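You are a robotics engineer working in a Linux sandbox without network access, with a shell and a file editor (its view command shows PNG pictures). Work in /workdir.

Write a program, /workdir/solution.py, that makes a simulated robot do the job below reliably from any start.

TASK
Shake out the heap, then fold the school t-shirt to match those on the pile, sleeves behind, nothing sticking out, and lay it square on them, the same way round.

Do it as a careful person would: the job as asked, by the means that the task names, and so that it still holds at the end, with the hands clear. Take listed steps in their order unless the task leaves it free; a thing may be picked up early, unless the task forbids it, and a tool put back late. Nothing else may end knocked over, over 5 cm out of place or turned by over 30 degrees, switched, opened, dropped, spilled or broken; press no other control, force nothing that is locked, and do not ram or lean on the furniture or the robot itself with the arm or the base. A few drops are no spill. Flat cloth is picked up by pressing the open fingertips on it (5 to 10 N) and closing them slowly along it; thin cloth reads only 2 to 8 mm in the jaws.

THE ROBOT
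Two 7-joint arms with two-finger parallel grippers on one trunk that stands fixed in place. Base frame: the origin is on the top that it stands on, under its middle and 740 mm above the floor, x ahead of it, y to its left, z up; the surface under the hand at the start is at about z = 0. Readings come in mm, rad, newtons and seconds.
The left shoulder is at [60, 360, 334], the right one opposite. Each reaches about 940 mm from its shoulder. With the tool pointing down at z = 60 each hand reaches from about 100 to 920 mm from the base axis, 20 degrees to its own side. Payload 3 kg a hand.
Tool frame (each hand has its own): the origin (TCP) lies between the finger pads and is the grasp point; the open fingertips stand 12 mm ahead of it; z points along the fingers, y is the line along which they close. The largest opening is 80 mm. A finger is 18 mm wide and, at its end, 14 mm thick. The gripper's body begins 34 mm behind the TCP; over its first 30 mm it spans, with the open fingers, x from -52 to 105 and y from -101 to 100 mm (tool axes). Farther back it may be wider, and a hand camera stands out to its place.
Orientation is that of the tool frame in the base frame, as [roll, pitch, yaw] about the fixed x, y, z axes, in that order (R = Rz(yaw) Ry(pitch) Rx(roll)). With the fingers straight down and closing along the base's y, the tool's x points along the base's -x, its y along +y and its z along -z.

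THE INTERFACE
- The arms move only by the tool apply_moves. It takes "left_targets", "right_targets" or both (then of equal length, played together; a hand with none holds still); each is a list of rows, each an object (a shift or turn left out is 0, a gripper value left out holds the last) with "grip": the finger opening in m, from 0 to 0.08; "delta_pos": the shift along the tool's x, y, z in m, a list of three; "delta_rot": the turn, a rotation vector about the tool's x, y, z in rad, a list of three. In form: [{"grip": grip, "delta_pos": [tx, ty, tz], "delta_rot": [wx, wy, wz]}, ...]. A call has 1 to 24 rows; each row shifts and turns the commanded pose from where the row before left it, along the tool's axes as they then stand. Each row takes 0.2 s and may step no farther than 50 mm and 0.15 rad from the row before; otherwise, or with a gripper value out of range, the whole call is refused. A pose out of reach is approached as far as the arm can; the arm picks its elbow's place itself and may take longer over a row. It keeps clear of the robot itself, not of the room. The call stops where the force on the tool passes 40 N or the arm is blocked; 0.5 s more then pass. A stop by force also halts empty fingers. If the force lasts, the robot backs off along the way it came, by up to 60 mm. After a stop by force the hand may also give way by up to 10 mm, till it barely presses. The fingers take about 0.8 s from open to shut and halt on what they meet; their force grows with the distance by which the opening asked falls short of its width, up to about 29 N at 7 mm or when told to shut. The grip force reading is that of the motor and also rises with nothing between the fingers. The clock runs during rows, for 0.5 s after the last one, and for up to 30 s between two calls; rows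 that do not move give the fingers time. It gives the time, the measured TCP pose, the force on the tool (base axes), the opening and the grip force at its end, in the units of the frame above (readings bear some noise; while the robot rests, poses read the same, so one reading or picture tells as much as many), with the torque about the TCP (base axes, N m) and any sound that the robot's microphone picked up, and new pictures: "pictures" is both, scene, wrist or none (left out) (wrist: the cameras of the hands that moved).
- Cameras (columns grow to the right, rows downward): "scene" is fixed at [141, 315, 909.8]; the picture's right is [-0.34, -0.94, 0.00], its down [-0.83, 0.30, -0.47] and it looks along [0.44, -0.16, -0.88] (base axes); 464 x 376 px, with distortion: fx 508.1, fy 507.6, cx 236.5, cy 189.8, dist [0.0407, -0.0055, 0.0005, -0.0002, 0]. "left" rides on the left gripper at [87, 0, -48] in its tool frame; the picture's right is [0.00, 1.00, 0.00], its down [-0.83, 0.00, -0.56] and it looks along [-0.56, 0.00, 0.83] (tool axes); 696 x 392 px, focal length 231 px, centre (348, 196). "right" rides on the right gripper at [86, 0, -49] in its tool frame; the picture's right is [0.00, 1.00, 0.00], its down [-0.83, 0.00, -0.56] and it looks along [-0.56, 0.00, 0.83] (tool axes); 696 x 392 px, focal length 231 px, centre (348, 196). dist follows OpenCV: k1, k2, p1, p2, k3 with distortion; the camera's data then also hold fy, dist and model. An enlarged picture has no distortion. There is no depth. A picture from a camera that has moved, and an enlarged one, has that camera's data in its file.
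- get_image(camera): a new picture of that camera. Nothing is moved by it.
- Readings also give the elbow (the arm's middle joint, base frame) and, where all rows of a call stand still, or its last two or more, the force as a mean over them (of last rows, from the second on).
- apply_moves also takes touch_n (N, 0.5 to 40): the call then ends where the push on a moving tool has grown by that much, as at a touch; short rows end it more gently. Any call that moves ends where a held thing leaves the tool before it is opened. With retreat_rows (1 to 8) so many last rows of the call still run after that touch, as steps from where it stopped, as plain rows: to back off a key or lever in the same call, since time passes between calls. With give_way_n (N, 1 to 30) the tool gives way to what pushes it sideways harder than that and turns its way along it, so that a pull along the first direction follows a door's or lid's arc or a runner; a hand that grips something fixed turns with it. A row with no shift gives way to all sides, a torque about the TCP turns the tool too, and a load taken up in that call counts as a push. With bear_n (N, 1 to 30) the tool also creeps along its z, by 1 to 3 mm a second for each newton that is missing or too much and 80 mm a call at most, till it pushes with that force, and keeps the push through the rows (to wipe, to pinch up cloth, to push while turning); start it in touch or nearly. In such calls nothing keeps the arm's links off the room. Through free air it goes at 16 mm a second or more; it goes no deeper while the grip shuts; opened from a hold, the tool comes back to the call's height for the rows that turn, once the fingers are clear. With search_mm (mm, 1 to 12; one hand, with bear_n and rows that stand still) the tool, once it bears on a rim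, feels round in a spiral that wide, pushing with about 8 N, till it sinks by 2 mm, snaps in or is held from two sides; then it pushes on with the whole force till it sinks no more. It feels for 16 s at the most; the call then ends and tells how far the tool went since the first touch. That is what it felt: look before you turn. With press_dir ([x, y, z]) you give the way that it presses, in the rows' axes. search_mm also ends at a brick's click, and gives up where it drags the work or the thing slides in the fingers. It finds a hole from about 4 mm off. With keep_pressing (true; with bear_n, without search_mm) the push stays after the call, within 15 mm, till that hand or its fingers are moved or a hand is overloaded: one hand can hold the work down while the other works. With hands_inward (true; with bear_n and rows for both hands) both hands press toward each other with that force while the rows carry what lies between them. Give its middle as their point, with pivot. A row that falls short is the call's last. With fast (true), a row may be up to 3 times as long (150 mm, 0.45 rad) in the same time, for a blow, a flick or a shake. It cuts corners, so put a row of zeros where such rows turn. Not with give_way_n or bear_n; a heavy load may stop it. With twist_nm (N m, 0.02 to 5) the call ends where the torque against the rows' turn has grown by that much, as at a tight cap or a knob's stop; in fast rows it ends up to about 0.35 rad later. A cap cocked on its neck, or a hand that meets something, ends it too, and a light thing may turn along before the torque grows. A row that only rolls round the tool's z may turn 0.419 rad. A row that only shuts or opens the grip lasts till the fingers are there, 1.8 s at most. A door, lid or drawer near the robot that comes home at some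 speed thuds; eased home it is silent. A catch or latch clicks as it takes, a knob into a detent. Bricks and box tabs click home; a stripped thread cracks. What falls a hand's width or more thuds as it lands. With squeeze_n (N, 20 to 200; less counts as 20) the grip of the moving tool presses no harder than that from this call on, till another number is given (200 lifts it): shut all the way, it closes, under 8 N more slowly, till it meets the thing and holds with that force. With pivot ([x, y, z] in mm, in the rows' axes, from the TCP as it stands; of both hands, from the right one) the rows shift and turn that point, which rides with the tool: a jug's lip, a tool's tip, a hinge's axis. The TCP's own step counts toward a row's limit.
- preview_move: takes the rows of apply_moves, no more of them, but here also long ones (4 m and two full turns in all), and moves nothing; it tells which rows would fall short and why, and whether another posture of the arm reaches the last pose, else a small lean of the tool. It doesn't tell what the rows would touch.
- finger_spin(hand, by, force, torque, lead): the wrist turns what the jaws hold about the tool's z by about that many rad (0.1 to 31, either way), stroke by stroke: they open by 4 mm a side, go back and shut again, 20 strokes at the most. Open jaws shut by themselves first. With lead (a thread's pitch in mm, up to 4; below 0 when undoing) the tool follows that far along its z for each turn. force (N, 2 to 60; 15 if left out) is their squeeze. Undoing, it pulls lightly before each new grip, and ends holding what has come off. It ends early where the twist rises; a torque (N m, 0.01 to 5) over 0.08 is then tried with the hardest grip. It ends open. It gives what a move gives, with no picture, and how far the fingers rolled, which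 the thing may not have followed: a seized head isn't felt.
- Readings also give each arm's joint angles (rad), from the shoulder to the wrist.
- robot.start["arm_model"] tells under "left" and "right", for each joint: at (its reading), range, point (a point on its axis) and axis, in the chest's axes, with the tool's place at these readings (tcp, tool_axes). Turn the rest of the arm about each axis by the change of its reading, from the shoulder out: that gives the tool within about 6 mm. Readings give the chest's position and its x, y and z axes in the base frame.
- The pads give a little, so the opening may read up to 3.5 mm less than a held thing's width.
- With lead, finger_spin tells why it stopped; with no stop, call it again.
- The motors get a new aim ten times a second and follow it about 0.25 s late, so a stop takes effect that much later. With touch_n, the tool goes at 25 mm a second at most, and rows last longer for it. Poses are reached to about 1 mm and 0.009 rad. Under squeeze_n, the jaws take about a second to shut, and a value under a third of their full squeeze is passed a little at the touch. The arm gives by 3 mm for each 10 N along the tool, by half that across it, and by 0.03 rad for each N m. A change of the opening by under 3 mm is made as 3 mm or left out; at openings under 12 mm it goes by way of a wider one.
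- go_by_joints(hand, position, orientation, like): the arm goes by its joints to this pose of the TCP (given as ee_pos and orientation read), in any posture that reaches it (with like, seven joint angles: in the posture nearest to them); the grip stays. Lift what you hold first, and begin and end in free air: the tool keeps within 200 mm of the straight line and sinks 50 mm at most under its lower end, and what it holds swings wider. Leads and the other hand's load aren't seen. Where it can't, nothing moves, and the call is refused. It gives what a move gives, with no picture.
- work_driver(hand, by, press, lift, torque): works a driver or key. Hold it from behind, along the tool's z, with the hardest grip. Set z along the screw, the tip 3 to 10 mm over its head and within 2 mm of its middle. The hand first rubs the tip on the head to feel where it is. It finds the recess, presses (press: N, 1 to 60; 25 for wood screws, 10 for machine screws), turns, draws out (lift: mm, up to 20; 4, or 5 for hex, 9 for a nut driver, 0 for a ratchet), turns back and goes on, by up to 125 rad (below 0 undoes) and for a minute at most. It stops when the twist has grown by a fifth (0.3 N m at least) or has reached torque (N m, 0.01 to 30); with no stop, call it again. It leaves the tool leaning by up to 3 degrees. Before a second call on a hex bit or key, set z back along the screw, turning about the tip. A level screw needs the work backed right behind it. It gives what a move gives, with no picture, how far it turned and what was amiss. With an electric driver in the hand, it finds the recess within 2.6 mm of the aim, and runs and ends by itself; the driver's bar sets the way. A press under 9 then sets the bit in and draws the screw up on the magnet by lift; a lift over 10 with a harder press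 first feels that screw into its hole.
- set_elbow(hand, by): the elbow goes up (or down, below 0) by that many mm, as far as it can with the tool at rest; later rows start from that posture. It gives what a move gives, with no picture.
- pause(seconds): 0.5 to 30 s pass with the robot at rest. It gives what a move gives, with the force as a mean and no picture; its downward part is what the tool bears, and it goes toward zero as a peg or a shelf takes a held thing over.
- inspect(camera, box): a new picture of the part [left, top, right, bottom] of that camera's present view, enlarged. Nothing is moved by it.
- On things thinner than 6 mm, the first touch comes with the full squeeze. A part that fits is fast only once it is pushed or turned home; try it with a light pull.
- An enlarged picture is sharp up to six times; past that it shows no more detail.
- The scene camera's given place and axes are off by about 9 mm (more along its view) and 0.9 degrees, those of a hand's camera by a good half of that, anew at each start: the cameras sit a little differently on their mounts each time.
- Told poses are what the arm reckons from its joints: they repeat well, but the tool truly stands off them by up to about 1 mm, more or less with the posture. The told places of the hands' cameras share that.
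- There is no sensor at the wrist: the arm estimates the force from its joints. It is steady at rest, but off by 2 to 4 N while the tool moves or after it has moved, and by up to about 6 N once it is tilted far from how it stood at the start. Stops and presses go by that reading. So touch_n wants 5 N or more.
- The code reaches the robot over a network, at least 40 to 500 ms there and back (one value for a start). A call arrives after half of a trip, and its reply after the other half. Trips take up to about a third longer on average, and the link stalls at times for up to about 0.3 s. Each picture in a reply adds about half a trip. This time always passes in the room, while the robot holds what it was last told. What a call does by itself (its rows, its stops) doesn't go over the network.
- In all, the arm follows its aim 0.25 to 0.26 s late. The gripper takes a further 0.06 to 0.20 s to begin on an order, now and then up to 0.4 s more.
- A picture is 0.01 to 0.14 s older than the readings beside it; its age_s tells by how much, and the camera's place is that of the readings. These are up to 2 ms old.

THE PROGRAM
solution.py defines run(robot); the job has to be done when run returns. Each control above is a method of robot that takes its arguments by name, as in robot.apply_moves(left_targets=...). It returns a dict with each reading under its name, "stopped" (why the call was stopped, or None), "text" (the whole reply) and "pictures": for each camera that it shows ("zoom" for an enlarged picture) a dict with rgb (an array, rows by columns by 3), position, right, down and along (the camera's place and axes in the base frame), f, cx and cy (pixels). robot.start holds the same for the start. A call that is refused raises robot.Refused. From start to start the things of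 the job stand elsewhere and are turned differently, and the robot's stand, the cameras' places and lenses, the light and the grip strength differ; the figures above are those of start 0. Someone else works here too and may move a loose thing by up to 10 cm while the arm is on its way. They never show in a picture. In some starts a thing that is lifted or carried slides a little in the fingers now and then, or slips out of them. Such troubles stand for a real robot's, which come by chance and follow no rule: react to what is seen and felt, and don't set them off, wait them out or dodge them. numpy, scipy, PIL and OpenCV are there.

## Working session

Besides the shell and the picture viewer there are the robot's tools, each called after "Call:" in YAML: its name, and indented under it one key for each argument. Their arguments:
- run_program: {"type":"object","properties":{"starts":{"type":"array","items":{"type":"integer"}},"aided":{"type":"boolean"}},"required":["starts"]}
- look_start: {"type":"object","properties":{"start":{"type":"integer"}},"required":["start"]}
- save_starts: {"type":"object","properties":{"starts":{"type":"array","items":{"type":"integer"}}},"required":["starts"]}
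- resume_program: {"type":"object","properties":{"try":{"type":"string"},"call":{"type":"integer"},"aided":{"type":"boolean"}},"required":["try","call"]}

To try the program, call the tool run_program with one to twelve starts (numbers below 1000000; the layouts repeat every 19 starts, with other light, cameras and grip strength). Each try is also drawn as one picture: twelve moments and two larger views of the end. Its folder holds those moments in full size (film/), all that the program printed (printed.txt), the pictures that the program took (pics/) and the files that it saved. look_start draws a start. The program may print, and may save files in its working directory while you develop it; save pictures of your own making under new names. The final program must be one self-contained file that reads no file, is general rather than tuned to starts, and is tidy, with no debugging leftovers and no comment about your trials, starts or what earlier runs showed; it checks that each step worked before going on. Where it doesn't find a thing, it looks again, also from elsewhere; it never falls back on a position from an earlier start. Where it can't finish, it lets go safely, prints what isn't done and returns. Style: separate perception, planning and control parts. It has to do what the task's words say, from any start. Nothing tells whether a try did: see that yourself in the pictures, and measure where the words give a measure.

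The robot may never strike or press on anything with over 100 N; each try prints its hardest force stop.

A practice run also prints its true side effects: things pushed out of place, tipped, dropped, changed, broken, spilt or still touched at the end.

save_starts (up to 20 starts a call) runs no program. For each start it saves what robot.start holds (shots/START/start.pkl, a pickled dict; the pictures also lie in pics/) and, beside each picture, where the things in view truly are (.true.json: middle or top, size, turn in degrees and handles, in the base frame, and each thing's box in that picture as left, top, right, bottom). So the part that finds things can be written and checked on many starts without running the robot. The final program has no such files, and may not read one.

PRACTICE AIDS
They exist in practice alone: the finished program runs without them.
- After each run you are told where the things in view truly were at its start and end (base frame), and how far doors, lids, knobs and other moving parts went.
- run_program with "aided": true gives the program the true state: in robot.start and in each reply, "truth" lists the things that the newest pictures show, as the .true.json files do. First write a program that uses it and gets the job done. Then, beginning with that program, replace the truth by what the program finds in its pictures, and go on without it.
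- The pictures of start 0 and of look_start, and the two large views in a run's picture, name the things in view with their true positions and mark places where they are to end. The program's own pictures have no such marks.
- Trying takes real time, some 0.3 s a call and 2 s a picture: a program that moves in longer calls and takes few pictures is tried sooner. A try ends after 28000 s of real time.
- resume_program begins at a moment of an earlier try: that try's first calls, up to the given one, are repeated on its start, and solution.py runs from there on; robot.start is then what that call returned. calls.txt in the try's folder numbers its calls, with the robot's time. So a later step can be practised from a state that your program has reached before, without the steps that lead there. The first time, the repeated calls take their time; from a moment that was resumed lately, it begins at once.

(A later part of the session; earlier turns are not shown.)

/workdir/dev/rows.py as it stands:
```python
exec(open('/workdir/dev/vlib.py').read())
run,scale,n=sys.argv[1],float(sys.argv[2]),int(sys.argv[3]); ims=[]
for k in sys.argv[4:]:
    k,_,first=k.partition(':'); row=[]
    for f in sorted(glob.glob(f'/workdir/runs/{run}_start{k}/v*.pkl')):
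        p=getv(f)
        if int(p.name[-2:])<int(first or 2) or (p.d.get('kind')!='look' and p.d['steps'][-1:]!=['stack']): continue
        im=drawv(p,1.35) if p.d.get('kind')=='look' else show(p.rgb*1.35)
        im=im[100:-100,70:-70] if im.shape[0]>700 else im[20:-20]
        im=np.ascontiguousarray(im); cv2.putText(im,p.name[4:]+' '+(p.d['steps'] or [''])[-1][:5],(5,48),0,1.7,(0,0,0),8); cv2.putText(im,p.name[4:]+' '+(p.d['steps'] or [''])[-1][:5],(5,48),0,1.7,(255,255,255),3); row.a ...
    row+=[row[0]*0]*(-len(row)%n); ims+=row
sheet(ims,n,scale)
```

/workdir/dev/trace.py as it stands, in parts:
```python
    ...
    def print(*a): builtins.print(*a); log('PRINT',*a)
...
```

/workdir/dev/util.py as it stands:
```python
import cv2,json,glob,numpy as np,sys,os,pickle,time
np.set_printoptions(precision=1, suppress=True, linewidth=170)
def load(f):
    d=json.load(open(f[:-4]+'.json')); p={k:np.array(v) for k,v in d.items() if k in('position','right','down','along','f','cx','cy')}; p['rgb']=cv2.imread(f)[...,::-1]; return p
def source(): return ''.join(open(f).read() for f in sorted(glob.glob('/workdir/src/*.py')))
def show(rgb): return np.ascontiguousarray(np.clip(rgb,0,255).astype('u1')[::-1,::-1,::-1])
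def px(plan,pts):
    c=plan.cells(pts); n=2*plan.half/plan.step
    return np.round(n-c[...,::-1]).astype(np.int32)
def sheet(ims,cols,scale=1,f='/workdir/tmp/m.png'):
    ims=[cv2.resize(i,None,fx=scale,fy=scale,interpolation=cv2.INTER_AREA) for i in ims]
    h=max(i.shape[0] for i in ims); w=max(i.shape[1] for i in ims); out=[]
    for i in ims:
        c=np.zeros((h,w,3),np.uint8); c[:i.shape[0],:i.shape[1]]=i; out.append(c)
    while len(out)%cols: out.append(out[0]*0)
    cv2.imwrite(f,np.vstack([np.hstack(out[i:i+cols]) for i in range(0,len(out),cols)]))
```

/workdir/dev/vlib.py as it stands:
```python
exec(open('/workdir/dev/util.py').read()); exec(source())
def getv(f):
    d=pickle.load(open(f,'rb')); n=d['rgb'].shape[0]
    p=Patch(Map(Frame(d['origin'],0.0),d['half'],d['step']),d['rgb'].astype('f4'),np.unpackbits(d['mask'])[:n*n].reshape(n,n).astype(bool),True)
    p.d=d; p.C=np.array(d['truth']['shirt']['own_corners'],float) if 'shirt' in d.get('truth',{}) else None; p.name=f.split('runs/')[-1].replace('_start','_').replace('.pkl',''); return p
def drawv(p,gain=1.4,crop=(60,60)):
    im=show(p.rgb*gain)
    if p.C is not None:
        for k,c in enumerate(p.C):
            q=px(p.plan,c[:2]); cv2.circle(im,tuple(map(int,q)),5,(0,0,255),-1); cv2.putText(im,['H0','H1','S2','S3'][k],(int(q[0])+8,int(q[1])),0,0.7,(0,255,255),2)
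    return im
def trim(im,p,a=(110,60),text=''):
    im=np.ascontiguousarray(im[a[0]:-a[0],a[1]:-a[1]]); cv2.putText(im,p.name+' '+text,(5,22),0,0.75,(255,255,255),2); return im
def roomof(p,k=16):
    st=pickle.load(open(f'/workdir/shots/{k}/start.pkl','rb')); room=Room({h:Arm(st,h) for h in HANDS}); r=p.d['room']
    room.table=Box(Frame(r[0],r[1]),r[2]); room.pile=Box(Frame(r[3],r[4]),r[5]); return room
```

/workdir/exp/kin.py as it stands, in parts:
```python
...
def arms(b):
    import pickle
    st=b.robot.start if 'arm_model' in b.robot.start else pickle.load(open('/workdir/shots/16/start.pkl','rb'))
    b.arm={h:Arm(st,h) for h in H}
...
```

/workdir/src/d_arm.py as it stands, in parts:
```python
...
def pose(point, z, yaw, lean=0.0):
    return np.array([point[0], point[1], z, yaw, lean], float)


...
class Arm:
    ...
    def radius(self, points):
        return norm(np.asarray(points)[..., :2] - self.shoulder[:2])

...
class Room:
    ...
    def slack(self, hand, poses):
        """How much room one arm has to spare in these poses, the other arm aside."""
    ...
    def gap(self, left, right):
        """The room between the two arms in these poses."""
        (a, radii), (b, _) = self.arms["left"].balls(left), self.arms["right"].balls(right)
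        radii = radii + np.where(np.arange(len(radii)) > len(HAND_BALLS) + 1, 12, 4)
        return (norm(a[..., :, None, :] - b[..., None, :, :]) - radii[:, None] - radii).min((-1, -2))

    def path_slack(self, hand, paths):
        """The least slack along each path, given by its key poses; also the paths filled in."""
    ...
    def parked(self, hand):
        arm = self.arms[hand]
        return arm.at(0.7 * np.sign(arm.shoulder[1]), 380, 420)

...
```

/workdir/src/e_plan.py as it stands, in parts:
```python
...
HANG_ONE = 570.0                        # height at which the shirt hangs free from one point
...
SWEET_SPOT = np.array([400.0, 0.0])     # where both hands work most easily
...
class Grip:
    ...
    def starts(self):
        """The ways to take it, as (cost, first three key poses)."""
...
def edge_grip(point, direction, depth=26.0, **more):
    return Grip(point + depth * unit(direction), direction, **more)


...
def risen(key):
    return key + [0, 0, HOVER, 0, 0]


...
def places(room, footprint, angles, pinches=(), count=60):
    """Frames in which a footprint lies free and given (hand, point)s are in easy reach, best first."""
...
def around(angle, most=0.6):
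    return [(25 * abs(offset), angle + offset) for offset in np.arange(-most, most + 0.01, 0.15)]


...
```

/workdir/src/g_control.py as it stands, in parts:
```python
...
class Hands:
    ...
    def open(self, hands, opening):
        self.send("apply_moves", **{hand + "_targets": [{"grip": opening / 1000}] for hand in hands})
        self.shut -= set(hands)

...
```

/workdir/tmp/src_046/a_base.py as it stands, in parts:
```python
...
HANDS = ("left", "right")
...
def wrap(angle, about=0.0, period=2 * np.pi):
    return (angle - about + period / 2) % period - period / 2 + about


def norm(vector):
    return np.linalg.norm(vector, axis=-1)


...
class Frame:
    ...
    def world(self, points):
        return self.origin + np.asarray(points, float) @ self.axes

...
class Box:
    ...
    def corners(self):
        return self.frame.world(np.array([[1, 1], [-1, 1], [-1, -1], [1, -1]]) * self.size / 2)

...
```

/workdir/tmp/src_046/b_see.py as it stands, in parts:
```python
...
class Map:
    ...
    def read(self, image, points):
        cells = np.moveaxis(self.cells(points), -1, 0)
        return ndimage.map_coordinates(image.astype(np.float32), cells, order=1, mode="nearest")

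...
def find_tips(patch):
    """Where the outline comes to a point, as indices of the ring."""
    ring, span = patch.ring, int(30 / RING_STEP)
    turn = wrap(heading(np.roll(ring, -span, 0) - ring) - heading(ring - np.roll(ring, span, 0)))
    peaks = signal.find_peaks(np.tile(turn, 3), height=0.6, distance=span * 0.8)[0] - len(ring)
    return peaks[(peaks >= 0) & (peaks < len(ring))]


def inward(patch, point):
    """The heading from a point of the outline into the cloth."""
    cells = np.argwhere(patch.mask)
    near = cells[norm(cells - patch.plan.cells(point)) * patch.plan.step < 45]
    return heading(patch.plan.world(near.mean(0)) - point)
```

View /workdir/tmp/m.png

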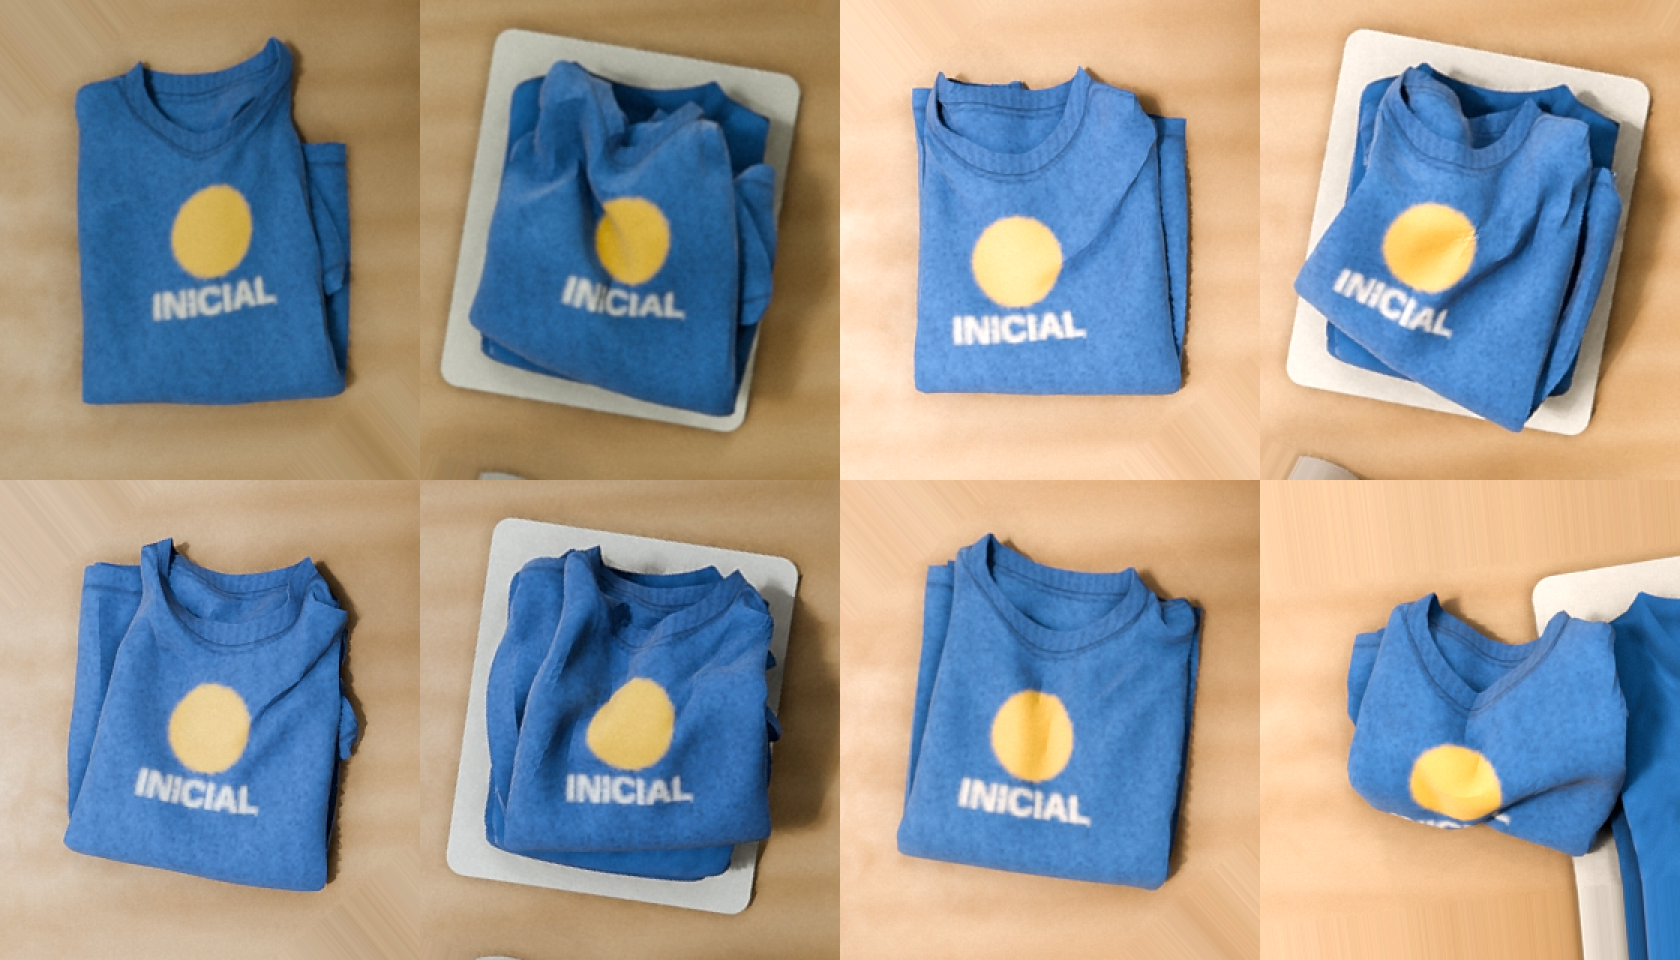

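View /workdir/runs/048_start0/film.png

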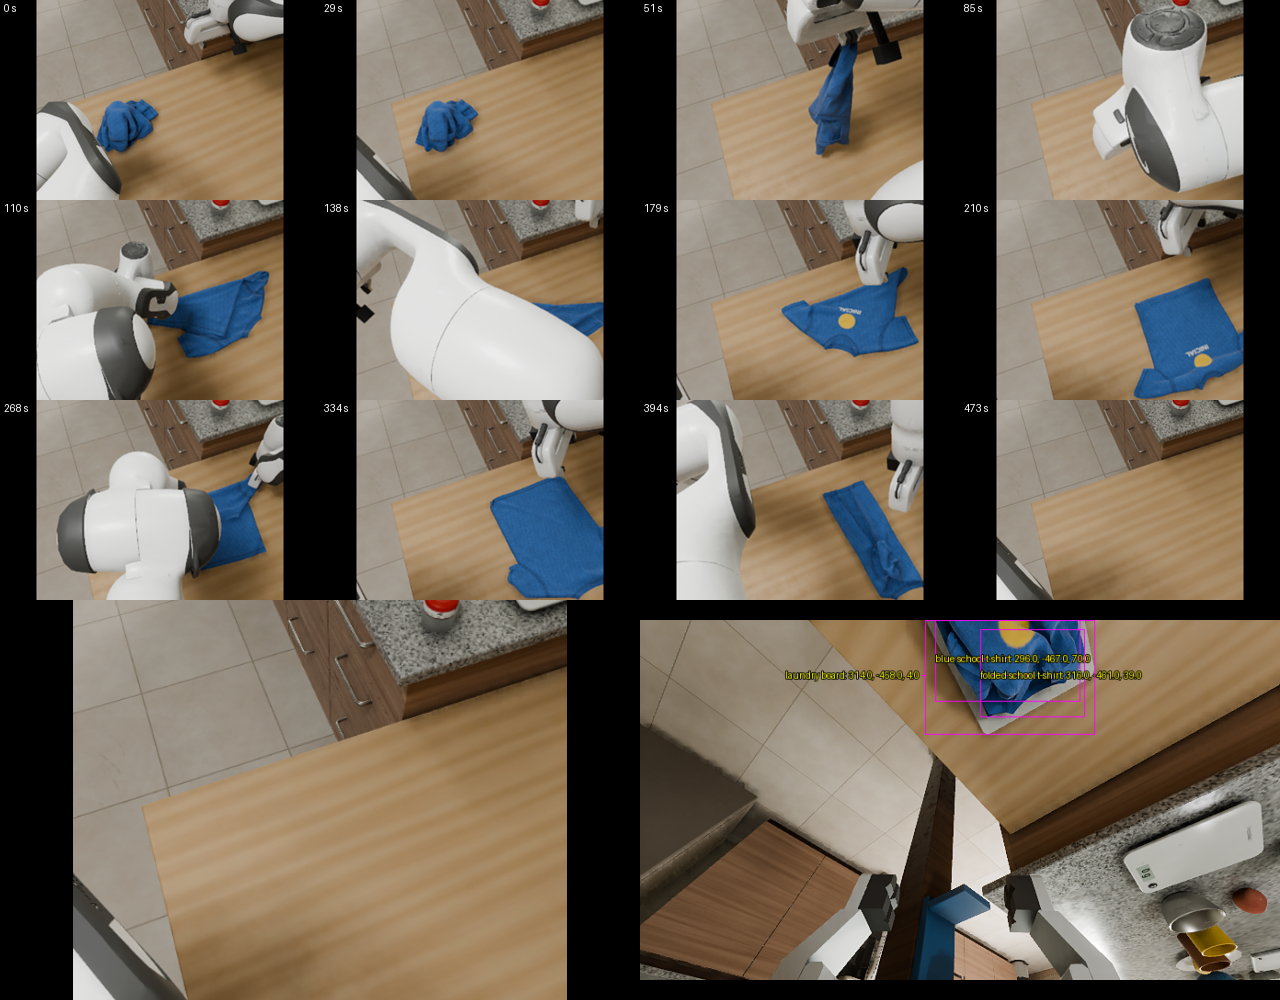

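```bash
cd /workdir; python3 dev/rows.py 048 0.26 11 2 4 8 18; cat > tmp/t12.py <<'E'
exec(open('/workdir/dev/vlib.py').read())
for k in (5,6,14):
    p=getv(f'/workdir/runs/048_start{k}/v01.pkl'); room=roomof(p); print(k,room.table.corners().round().tolist())
    points=np.r_[p.ring[find_tips(p)],p.ring[::40]]
    for point in points[np.argsort(-norm(points-p.centre))][:4]:
        grip=edge_grip(point,inward(p,point)); toward=-1
        footprint = [(x, y) for x in (0, -130, -260, -390, -500) for y in (-85, 85)]
        first, last = HANDS[::toward]
        pinches = [(first, (0, 0)), (last, (-470, 80)), (last, (-470, -80))]
        for frame in places(room, footprint, around(toward * np.pi / 2), pinches, count=2):
            start, end = frame.world([-HANG_ONE + 20, 0]), frame.origin
            for hand in HANDS:
                options=[]
                for cost, keys in grip.starts():
                    lifted = pose((2 * grip.point + SWEET_SPOT) / 3, 300, keys[0][3])
                    for yaw in wrap(frame.angle + np.arange(4) * np.pi / 2, keys[0][3]):
                        way = [lifted, pose((start + SWEET_SPOT) / 2, HANG_ONE, yaw), pose(start, HANG_ONE - 20, yaw), pose(end, 28, yaw)]
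                        options.append(keys + way + [risen(way[-1])])
                s,d=room.path_slack(hand,np.array(options)); i=s.argmax(); o=HANDS[hand=='left']
                g=room.gap(*[d[i] if h==hand else np.array([room.parked(o)]*len(d[i])) for h in HANDS])
                print('  ',point,frame.origin,round(frame.angle,2),hand,round(room.arms[hand].radius(grip.point)),round(s[i]),room.slack(hand,d[i]).argmin()/3,'gap',round(g.min()),'park',round(float(room.slack(o,room.parked(o)))))
E
python3 tmp/t12.py
```

```text
5 [[711.0, 466.0], [-90.0, 459.0], [-80.0, -666.0], [721.0, -659.0]]
   [372.5 466.5] [ 430. -196.] -1.57 left 345 -113 2.0 gap 278 park 36
   [372.5 466.5] [ 430. -196.] -1.57 right 877 -275 2.0 gap 99 park 36
   [372.5 466.5] [ 460. -196.] -1.57 left 345 -113 2.0 gap 299 park 36
   [372.5 466.5] [ 460. -196.] -1.57 right 877 -275 2.0 gap 99 park 36
   [562.5 312.2] [ 430. -196.] -1.57 left 494 -30 2.0 gap 278 park 36
   [562.5 312.2] [ 430. -196.] -1.57 right 854 -50 5.666666666666667 gap 101 park 36
   [562.5 312.2] [ 460. -196.] -1.57 left 494 -30 2.0 gap 299 park 36
   [562.5 312.2] [ 460. -196.] -1.57 right 854 -50 2.0 gap 120 park 36
   [371.9 462.6] [ 430. -196.] -1.57 left 344 -111 2.0 gap 278 park 36
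   [371.9 462.6] [ 430. -196.] -1.57 right 874 -267 2.0 gap 99 park 36
   [371.9 462.6] [ 460. -196.] -1.57 left 344 -111 2.0 gap 299 park 36
   [371.9 462.6] [ 460. -196.] -1.57 right 874 -267 2.0 gap 99 park 36
   [362.  417.4] [ 430. -196.] -1.57 left 333 -92 2.0 gap 278 park 36
   [362.  417.4] [ 430. -196.] -1.57 right 847 -50 5.666666666666667 gap 101 park 36
   [362.  417.4] [ 460. -196.] -1.57 left 333 -92 2.0 gap 299 park 36
   [362.  417.4] [ 460. -196.] -1.57 right 847 -50 5.666666666666667 gap 104 park 36
6 [[713.0, 463.0], [-76.0, 470.0], [-86.0, -662.0], [703.0, -669.0]]
   [504.1 536.5] [ 445. -181.] -1.57 left 475 -171 1.0 gap 295 park 36
   [504.1 536.5] [ 445. -181.] -1.57 right 981 -588 1.0 gap 90 park 36
   [504.1 536.5] [ 475. -196.] -1.57 left 475 -171 1.0 gap 305 park 36
   [504.1 536.5] [ 475. -196.] -1.57 right 981 -588 1.0 gap 90 park 36
   [566.3 297.4] [ 445. -181.] -1.57 left 514 -17 2.0 gap 295 park 36
   [566.3 297.4] [ 445. -181.] -1.57 right 854 -50 5.666666666666667 gap 102 park 36
   [566.3 297.4] [ 475. -196.] -1.57 left 514 -17 2.0 gap 305 park 36
   [566.3 297.4] [ 475. -196.] -1.57 right 854 -50 2.0 gap 130 park 36
   [513.5 533.8] [ 445. -181.] -1.57 left 479 -171 1.0 gap 295 park 36
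   [513.5 533.8] [ 445. -181.] -1.57 right 981 -595 1.0 gap 91 park 36
   [513.5 533.8] [ 475. -196.] -1.57 left 479 -171 1.0 gap 305 park 36
   [513.5 533.8] [ 475. -196.] -1.57 right 981 -595 1.0 gap 91 park 36
   [593.3 309.7] [ 445. -181.] -1.57 left 523 -25 2.0 gap 295 park 36
   [593.3 309.7] [ 445. -181.] -1.57 right 869 -251 2.0 gap 102 park 36
   [593.3 309.7] [ 475. -196.] -1.57 left 523 -25 2.0 gap 305 park 36
   [593.3 309.7] [ 475. -196.] -1.57 right 869 -251 2.0 gap 130 park 36
14 [[705.0, 425.0], [-85.0, 425.0], [-85.0, -705.0], [705.0, -705.0]]
   [486. 463.] [ 415. -256.] -1.57 left 444 -152 1.0 gap 243 park 36
   [486. 463.] [ 415. -256.] -1.57 right 912 -379 2.0 gap 129 park 36
   [486. 463.] [ 430. -226.] -1.57 left 444 -152 1.0 gap 266 park 36
   [486. 463.] [ 430. -226.] -1.57 right 912 -379 2.0 gap 120 park 36
   [594.2 245.3] [ 415. -256.] -1.57 left 542 -18 2.0 gap 243 park 36
   [594.2 245.3] [ 415. -256.] -1.57 right 828 -50 3.6666666666666665 gap 131 park 36
   [594.2 245.3] [ 430. -226.] -1.57 left 542 -18 2.0 gap 266 park 36
   [594.2 245.3] [ 430. -226.] -1.57 right 828 -50 5.666666666666667 gap 120 park 36
   [493.9 462.3] [ 415. -256.] -1.57 left 449 -152 1.0 gap 243 park 36
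   [493.9 462.3] [ 415. -256.] -1.57 right 912 -381 2.0 gap 128 park 36
   [493.9 462.3] [ 430. -226.] -1.57 left 449 -152 1.0 gap 266 park 36
   [493.9 462.3] [ 430. -226.] -1.57 right 912 -381 2.0 gap 120 park 36
   [614.7 261.1] [ 415. -256.] -1.57 left 546 -27 2.0 gap 243 park 36
   [614.7 261.1] [ 415. -256.] -1.57 right 841 -50 5.666666666666667 gap 131 park 36
   [614.7 261.1] [ 430. -226.] -1.57 left 546 -27 2.0 gap 266 park 36
   [614.7 261.1] [ 430. -226.] -1.57 right 841 -50 5.666666666666667 gap 120 park 36
```

View /workdir/tmp/m.png

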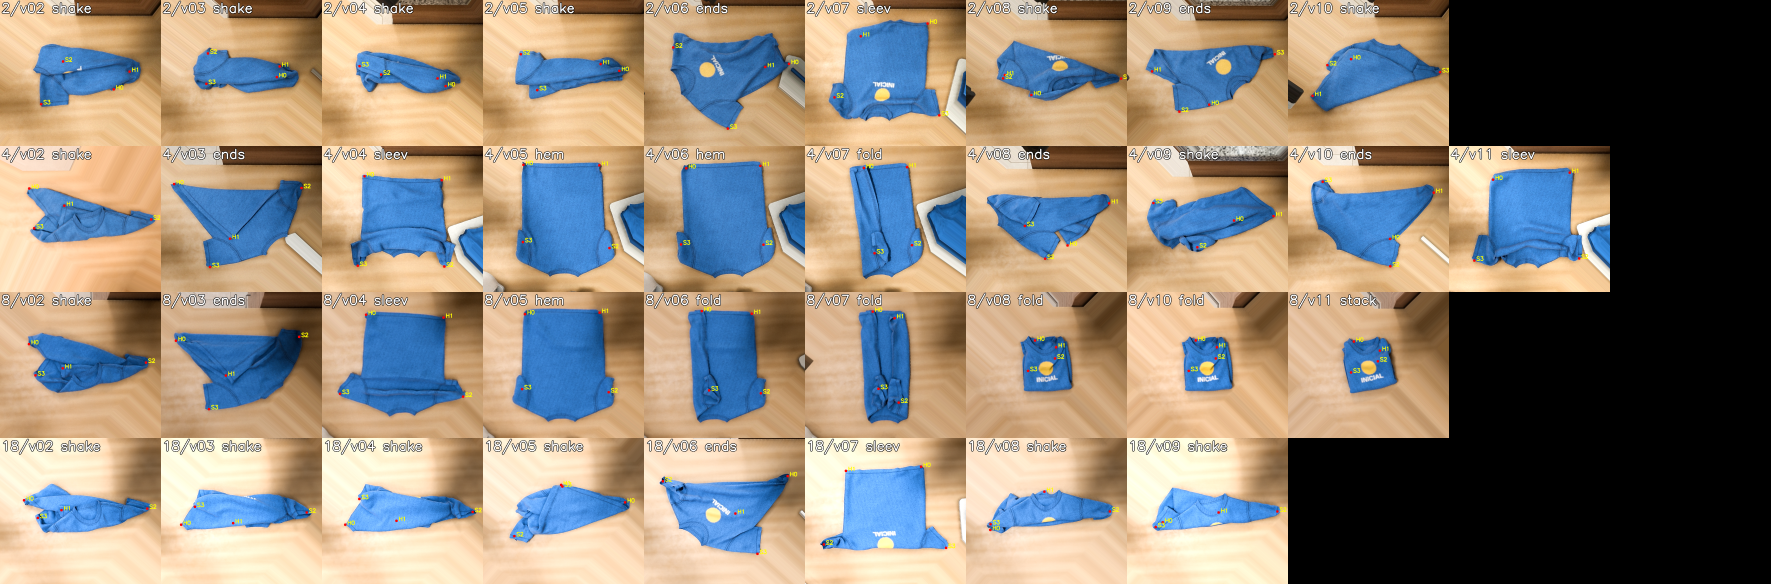

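```bash
cd /workdir; grep -v "^#\|   shirt" runs/048_start4/log.txt | cut -c1-260 | sed -n 1,40p; echo; grep -A12 PREVIEW runs/048_start8/log.txt | cut -c1-330 | tail -22
```

```text
LOOK v00 look_at_pile(45.0,) call 19 t=26 after [] area 36737
   PACKET [ 298.2 -291.2] 19.7 [214.3 177.9] excess 4 disc [-14.    1.5] fill 0.96 False
   folding_place 27.9s (array([546.7,  45. ]), np.float64(0.0))
LOOK v01 look(6,) call 22 t=37 after [] area 30318
LOOK v02 look(6,) call 34 t=62 after ['shake'] area 58837
   plan_spread 0.1s (array([573.8,  45. ]), np.float64(0.0))
   STEP ends [573.8  45. ] 0.0 {'left': array([567.4, 338. ,  15. ,  -0.1,   0. ]), 'right': array([ 468.7, -101.7,   15. ,   -0.1,    0. ])}
LOOK v03 look(6,) call 46 t=88 after ['ends'] area 99633
   plan_spread 0.1s (array([262.2,  30. ]), np.float64(3.14))
   STEP sleeves [262.2  30. ] 3.14 {'right': array([ 577.5, -182.7,   15. ,    0.1,    0. ]), 'left': array([295.9, 143.9,  15. ,   0.8,   0. ])}
LOOK v04 look(6,) call 58 t=114 after ['sleeves'] area 99178
   SHIRT hem [579.7  29.6] -0.02 w 313 L 339 face 0 flat False corners [2, 9] neck 0 sleeves [-334.9  182.7] [-315.8 -187.4]
   STEP hem [526.7  45. ] 0.0 {'left': array([561.3, 167. ,  15. ,   6. ,   0. ]), 'right': array([551.9, -97.2,  15. ,   0.5,   0. ])}
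LOOK v05 look(6,) call 69 t=143 after ['hem'] area 135699
   SHIRT hem [546.9  43. ] 0.01 w 312 L 436 face -1 flat True corners [6, 12] neck -1 sleeves [-356.8  179.1] [-359.5 -194.9]
   LINE 1 [89. 89.] edges [154.4 155.  155.5 156.1 155.6 156.1 172.3 176.2 179.  175.5] [149.4 154.1 155.5 156.1 157.5 158.9 168.2 187.3 194.  193. ]
   plan_side_fold 0.0s None
   STEP hem [526.7  45. ] 0.0 {'left': array([526. , 171.8,  15. ,   5.5,   0. ]), 'right': array([520.1, -82.3,  15. ,   3.9,   0. ])}
LOOK v06 look(6,) call 81 t=174 after ['hem'] area 137755
   SHIRT hem [549.2  39.7] 0.05 w 315 L 439 face -1 flat True corners [13, 13] neck -4 sleeves [-367.  181.] [-362.8 -180.2]
   LINE 1 [89. 89.] edges [157.3 157.1 156.4 157.  157.6 157.4 185.9 185.  185.4 181.7] [154.1 154.7 156.9 157.7 158.7 159.9 176.7 181.8 187.4 178.3]
   plan_side_fold 0.0s (-31, {'right': array([517.1, 171.3,  15. ,  -3.6,   0. ]), 'left': array([182.5, 179.9,  15. ,  -0.9,   0. ])})
   LINE -1 [89. 89.] edges [157.3 157.1 156.4 157.  157.6 157.4 185.9 185.  185.4 181.7] [154.1 154.7 156.9 157.7 158.7 159.9 176.7 181.8 187.4 178.3]
   plan_side_fold 0.0s (8, {'right': array([529.6, -91. ,  15. ,   0.1,   0. ]), 'left': array([ 202.9, -135.9,   15. ,   -0.9,    0. ])})
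   plan_half_fold 0.2s (-7, {'left': array([154.4, 107.6,  18. ,  -1.5,  -0.1]), 'right': array([158.7, -68.4,  18. ,   1.6,   0. ])})
   realign 0.0s (array([547.6,  41.9]), np.float64(0.07), 438, array([154.5, 156. , 156. , 156.9, 158.3, 158.4, 189. , 186.5, 190.2, 168.5]), array([154.9, 155.2, 157.5, 158.2, 157.8, 158.6, 174.7, 180.2, 183.8, 167.7]))
   LINE 1 [89. 89.] edges [155.6 156.  155.8 157.3 158.3 158.4 188.9 187.1 188.8 183.8] [155.6 155.7 157.4 157.8 157.9 158.6 173.5 178.6 184.3 176.5]
   plan_side_fold 0.0s (-33, {'right': array([513.6, 171.5,  15. ,  -3.6,   0. ]), 'left': array([182.9, 179.8,  15. ,  -0.9,   0. ])})
LOOK v07 look(10,) call 92 t=210 after ['fold'] area 93590
   realign 0.0s (array([539.5,  50.8]), np.float64(0.12), 434, array([68.3, 67.2, 64.3, 65. , 65.2, 62.4, 60.8, 60.8, 62.1, 63. ]), array([155.4, 156. , 158.1, 158.3, 157.4, 157.3, 170.9, 172.9, 176.8, 159.5]))
   plan_spread 0.2s (array([543.8,  30. ]), np.float64(0.0))
   STEP ends [543.8  30. ] 0.0 {'left': array([131.8,  46.4,  15. ,  -2.5,   0. ]), 'right': array([526.6, -81.4,  15. ,   1. ,   0. ])}
LOOK v08 look(6,) call 109 t=254 after ['ends'] area 69909
LOOK v09 look(6,) call 121 t=280 after ['shake'] area 74443
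   plan_spread 0.1s (array([573.8,  45. ]), np.float64(0.0))
   STEP ends [573.8  45. ] 0.0 {'left': array([510.5, 247. ,  15. ,  -0. ,   0. ]), 'right': array([ 524.7, -195.7,   15. ,   -0.2,    0. ])}
LOOK v10 look(6,) call 133 t=306 after ['ends'] area 93176
   plan_spread 0.1s (array([262.2,  30. ]), np.float64(3.14))
   STEP sleeves [262.2  30. ] 3.14 {'right': array([300.4, -19.6,  15. ,   1.6,   0. ]), 'left': array([579.9, 253.7,  15. ,  -0.2,   0. ])}
LOOK v11 look(6,) call 145 t=334 after ['sleeves'] area 121909

    left hand would fall short: row 9 (row 9: the arm would meet the other arm; short by 64.0 mm and 0.052 rad; another posture of the arm reaches the last pose)
   PREVIEW False {'left': ([469.09, 74.9, 23.0, -3.91, 0.0], [243.98, -440.51, 238.0, -3.54, -0.25]), 'right': ([492.87, -62.38, 23.0, -0.76, 0.0], [299.56, -567.86, 237.4, -0.4, 0.2])}
    left hand would fall short: row 9 (row 9: the arm would meet the other arm; short by 41.0 mm and 0.035 rad; another posture of the arm reaches the last pose)
   PREVIEW False {'left': ([469.09, 74.9, 23.0, -3.91, 0.0], [223.32, -450.62, 242.2, -3.54, -0.6]), 'right': ([492.87, -62.38, 23.0, -0.76, 0.0], [278.9, -577.96, 239.8, -0.4, 0.4])}
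#124 apply  t=280/716 l:[491  90  98] F[-2 -1  0] w79.7 q r:[ 456 -485  343] F[-1  0 -1] w79.9 q 
#125 apply  t=284/719 l:[491  90  98] F[-2 -1  0] w79.7 q r:[471 -79  98] F[-2  2 -1] w79.9 q 
    left hand would fall short: row 9 (row 9: the arm would meet the other arm; short by 19.0 mm and 0.017 rad; another posture of the arm reaches the last pose)
   PREVIEW False {'left': ([469.09, 74.9, 23.0, -4.11, 0.0], [223.32, -450.62, 242.2, -3.74, -0.6]), 'right': ([492.87, -62.38, 23.0, 2.18, 0.0], [278.9, -577.96, 239.8, 2.55, 0.4])}
    every row is in reach
   PREVIEW True {'left': ([469.09, 74.9, 23.0, -3.91, 0.0], [243.98, -440.51, 240.4, -3.54, -0.45]), 'right': ([492.87, -62.38, 23.0, 2.38, 0.0], [299.56, -567.86, 238.0, 2.75, 0.25])}
#128 apply  t=285/723 l:[488  95  98] F[-2 -1  1] w53.7 q r:[475 -82  98] F[-2  3  0] w53.7 q 
#129 apply  t=286/726 l:[488  94  30] F[0 0 0] w53.7 q r:[475 -81  30] F[-1  0  1] w53.7 q 
#130 apply ['bear_n'] t=288/748 l:[473  79  20] F[10 12  5] w3.8 q r:[491 -64  21] F[-12 -10   3] w6.5 q 
#131 apply  t=292/783 l:[469  82  56] F[ 0 -1  0] w3.2 q[-0.7  1.2  1.3  2.3 -1.4  1.1 -2.4] r:[482 -67  63] F[-1  2 -1] w6.2 q stopped in row 4 (left hand): the force on the tool passed its limit at 41 N (the readings are from after the stop) (hand on the other arm); the comma
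PRINT Looking again: stopped in row 4 (left hand): the force on the tool passed its limit at 41 N (the readings are from after the stop) (hand on the other arm); the commanded pose is now the measured one
#132 apply  t=293/791 l:[469  83  45] F[0 0 0] w3.2 q[-0.7  1.2  1.3  2.3 -1.5  1.1 -2.4] r:[482 -68  44] F[-2 -2  0] w6.2 q 
#133 apply  t=294/800 l:[469  83  45] F[-1  1  0] w49.7 q[-0.7  1.2  1.3  2.3 -1.5  1.1 -2.4] r:[482 -68  45] F[-2 -1 -1] w50.2 q 
#134 apply  t=295/806 l:[469  83 120] F[-2  2  1] w49.7 q[-0.8  1.2  1.4  2.3 -1.3  1.2 -2.4] r:[482 -68 119] F[-1  2 -1] w50.2 q 
#135 apply  t=296/806 l:[469  82 180] F[-1  0  0] w49.7 q[-0.9  1.1  1.6  2.3 -1.2  1.3 -2.4] 
#136 go_by ['hand'] t=302/810 l:[468  82 180] F[-1  0  0] w49.7 q 
#137 apply  t=307/815 l:[485 413 397] F[-1  0  0] w79.7 q r:[482 -68 119] F[0 1 1] w79.9 q 
#138 apply  t=312/819 l:[352 606 419] F[0 1 0] w79.7 q r:[481 -46 385] F[0 1 0] w79.9 q 
```

```bash
cd /workdir; cp -r src tmp/src_048; grep -n ", 0, 0\]\|0, 0, [a-zA-Z0-9_.]*, 0\|\[3:\]\|, 5)\|:4\]\|4:5\|tilt" src/[d-h]*.py | cut -c1-190; grep "LOOK" runs/048_start8/log.txt | sed -n 6,10p
```

```text
src/d_arm.py:32:    return np.concatenate([between.reshape(*keys.shape[:-2], -1, 5), keys[..., -1:, :]], -2)
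src/d_arm.py:71:        out, up = self.wrist(self.radius(poses)[..., None], z, poses[..., 4:5] + extra)
src/d_arm.py:211:        keys = np.array([arm.at(*step[:4]) for step in steps])
src/d_arm.py:213:        lowered = [np.linspace(key, np.r_[key[:2], end[2], key[3:]], 3)[1:] for key, end in ((keys[0], start), (keys[-1], goal))]
src/e_plan.py:44:    return key + [0, 0, HOVER, 0, 0]
src/e_plan.py:175:    keys = [arm.at(arm.azimuth(point) + aside, arm.radius(point) + out, z, lean) + [0, 0, 0, turn, 0]
src/f_fold.py:26:    keys = key + np.r_[end - key[:3], 0, 0] * share + np.sin(np.pi * t) * [0, 0, rise, 0, 0]
src/f_fold.py:27:    swept = keys[-1] + np.r_[sweep * unit(heading(end - key[:3])), 12, 0, 0]
src/f_fold.py:70:                    ways[-1].append((cost + drag / 20 + (SWEEP - sweep) / 4 - 5 * last, np.c_[way[:, :4], leans]))
src/g_control.py:37:    def rows(self, paths, step, tilts, turn_step=0.13):
src/g_control.py:38:        """Rows that take the hands through their key poses together, each tilted by its rotation vector."""
src/g_control.py:42:            here[3:] = wrap(here[3], path[0][3]), path[0][4]
src/g_control.py:53:            turns = np.concatenate([[turn], Rotation.from_rotvec(tilts.get(hand, [0, 0, 0])).as_matrix() @ arm.rotation(dense)])
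src/g_control.py:62:    def follow(self, paths, step=45.0, opening=None, tilts=None):
src/g_control.py:64:        rows = self.rows(paths, step, tilts or {})
src/g_control.py:105:                        self.follow({hand: [np.r_[self.pose(hand)[:2], CRUISE + 10, self.pose(hand)[3:]]]})
src/g_control.py:130:                self.follow({hand: [np.r_[here[:2], key[2], here[3:]], key]})
src/g_control.py:132:    def scoop(self, action, press, tilt):
src/g_control.py:135:        The tilt lets the outer finger reach the table while the inner one stands on thick cloth.
src/g_control.py:138:        self.follow({hand: [keys[1] + [0, 0, 25, 0, 0], keys[1] + [0, 0, 6, 0, 0]] for hand, keys in action.items()},
src/g_control.py:139:                    tilts={hand: [tilt * y, -tilt * x, 0] for hand, (x, y) in inwards.items()})
src/g_control.py:145:            rows[hand + "_targets"] = [{"grip": opening}] * 3 + closing + [{"grip": 0.0, "delta_pos": [1e-5, 0, 0]}] * 2
src/g_control.py:149:    def pinch(self, action, press=6.5, tilt=0.0):
src/g_control.py:152:        self.scoop(action, press, tilt)
src/g_control.py:155:            self.follow({hand: [self.pose(hand) + [0, 0, 8, 0, 0]] for hand in again})
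src/g_control.py:157:            self.scoop(again, press, tilt)
src/g_control.py:199:        low = {hand: [here + [0, 0, 25, 0, 0], risen(here)] for hand, here in poses.items() if here[2] < CRUISE - 45}
src/g_control.py:209:                self.follow({hand: [np.r_[here[:2], min(here[2], floors[hand]), here[3:]]] for hand, here in poses.items()})
src/h_job.py:200:    def turn_over(self, plan, tilt=0.0):
src/h_job.py:204:        self.hands.pinch(plan[1], tilt=tilt)
src/h_job.py:237:            self.turn_over(plan_half_fold(self.room, shirt, self.size[0]), tilt=0.08)
src/h_job.py:249:        self.hands.pinch(action, 8.0, tilt=0.12)
LOOK v05 look(6,) call 75 t=155 after ['hem'] area 135494
LOOK v06 look(10,) call 85 t=182 after ['fold'] area 104674
LOOK v07 look(10,) call 98 t=219 after ['fold'] area 73830
LOOK v08 look(10,) call 112 t=253 after ['fold'] area 36774
LOOK v09 look_at_pile(45.0,) call 115 t=258 after ['fold'] area 36223
```

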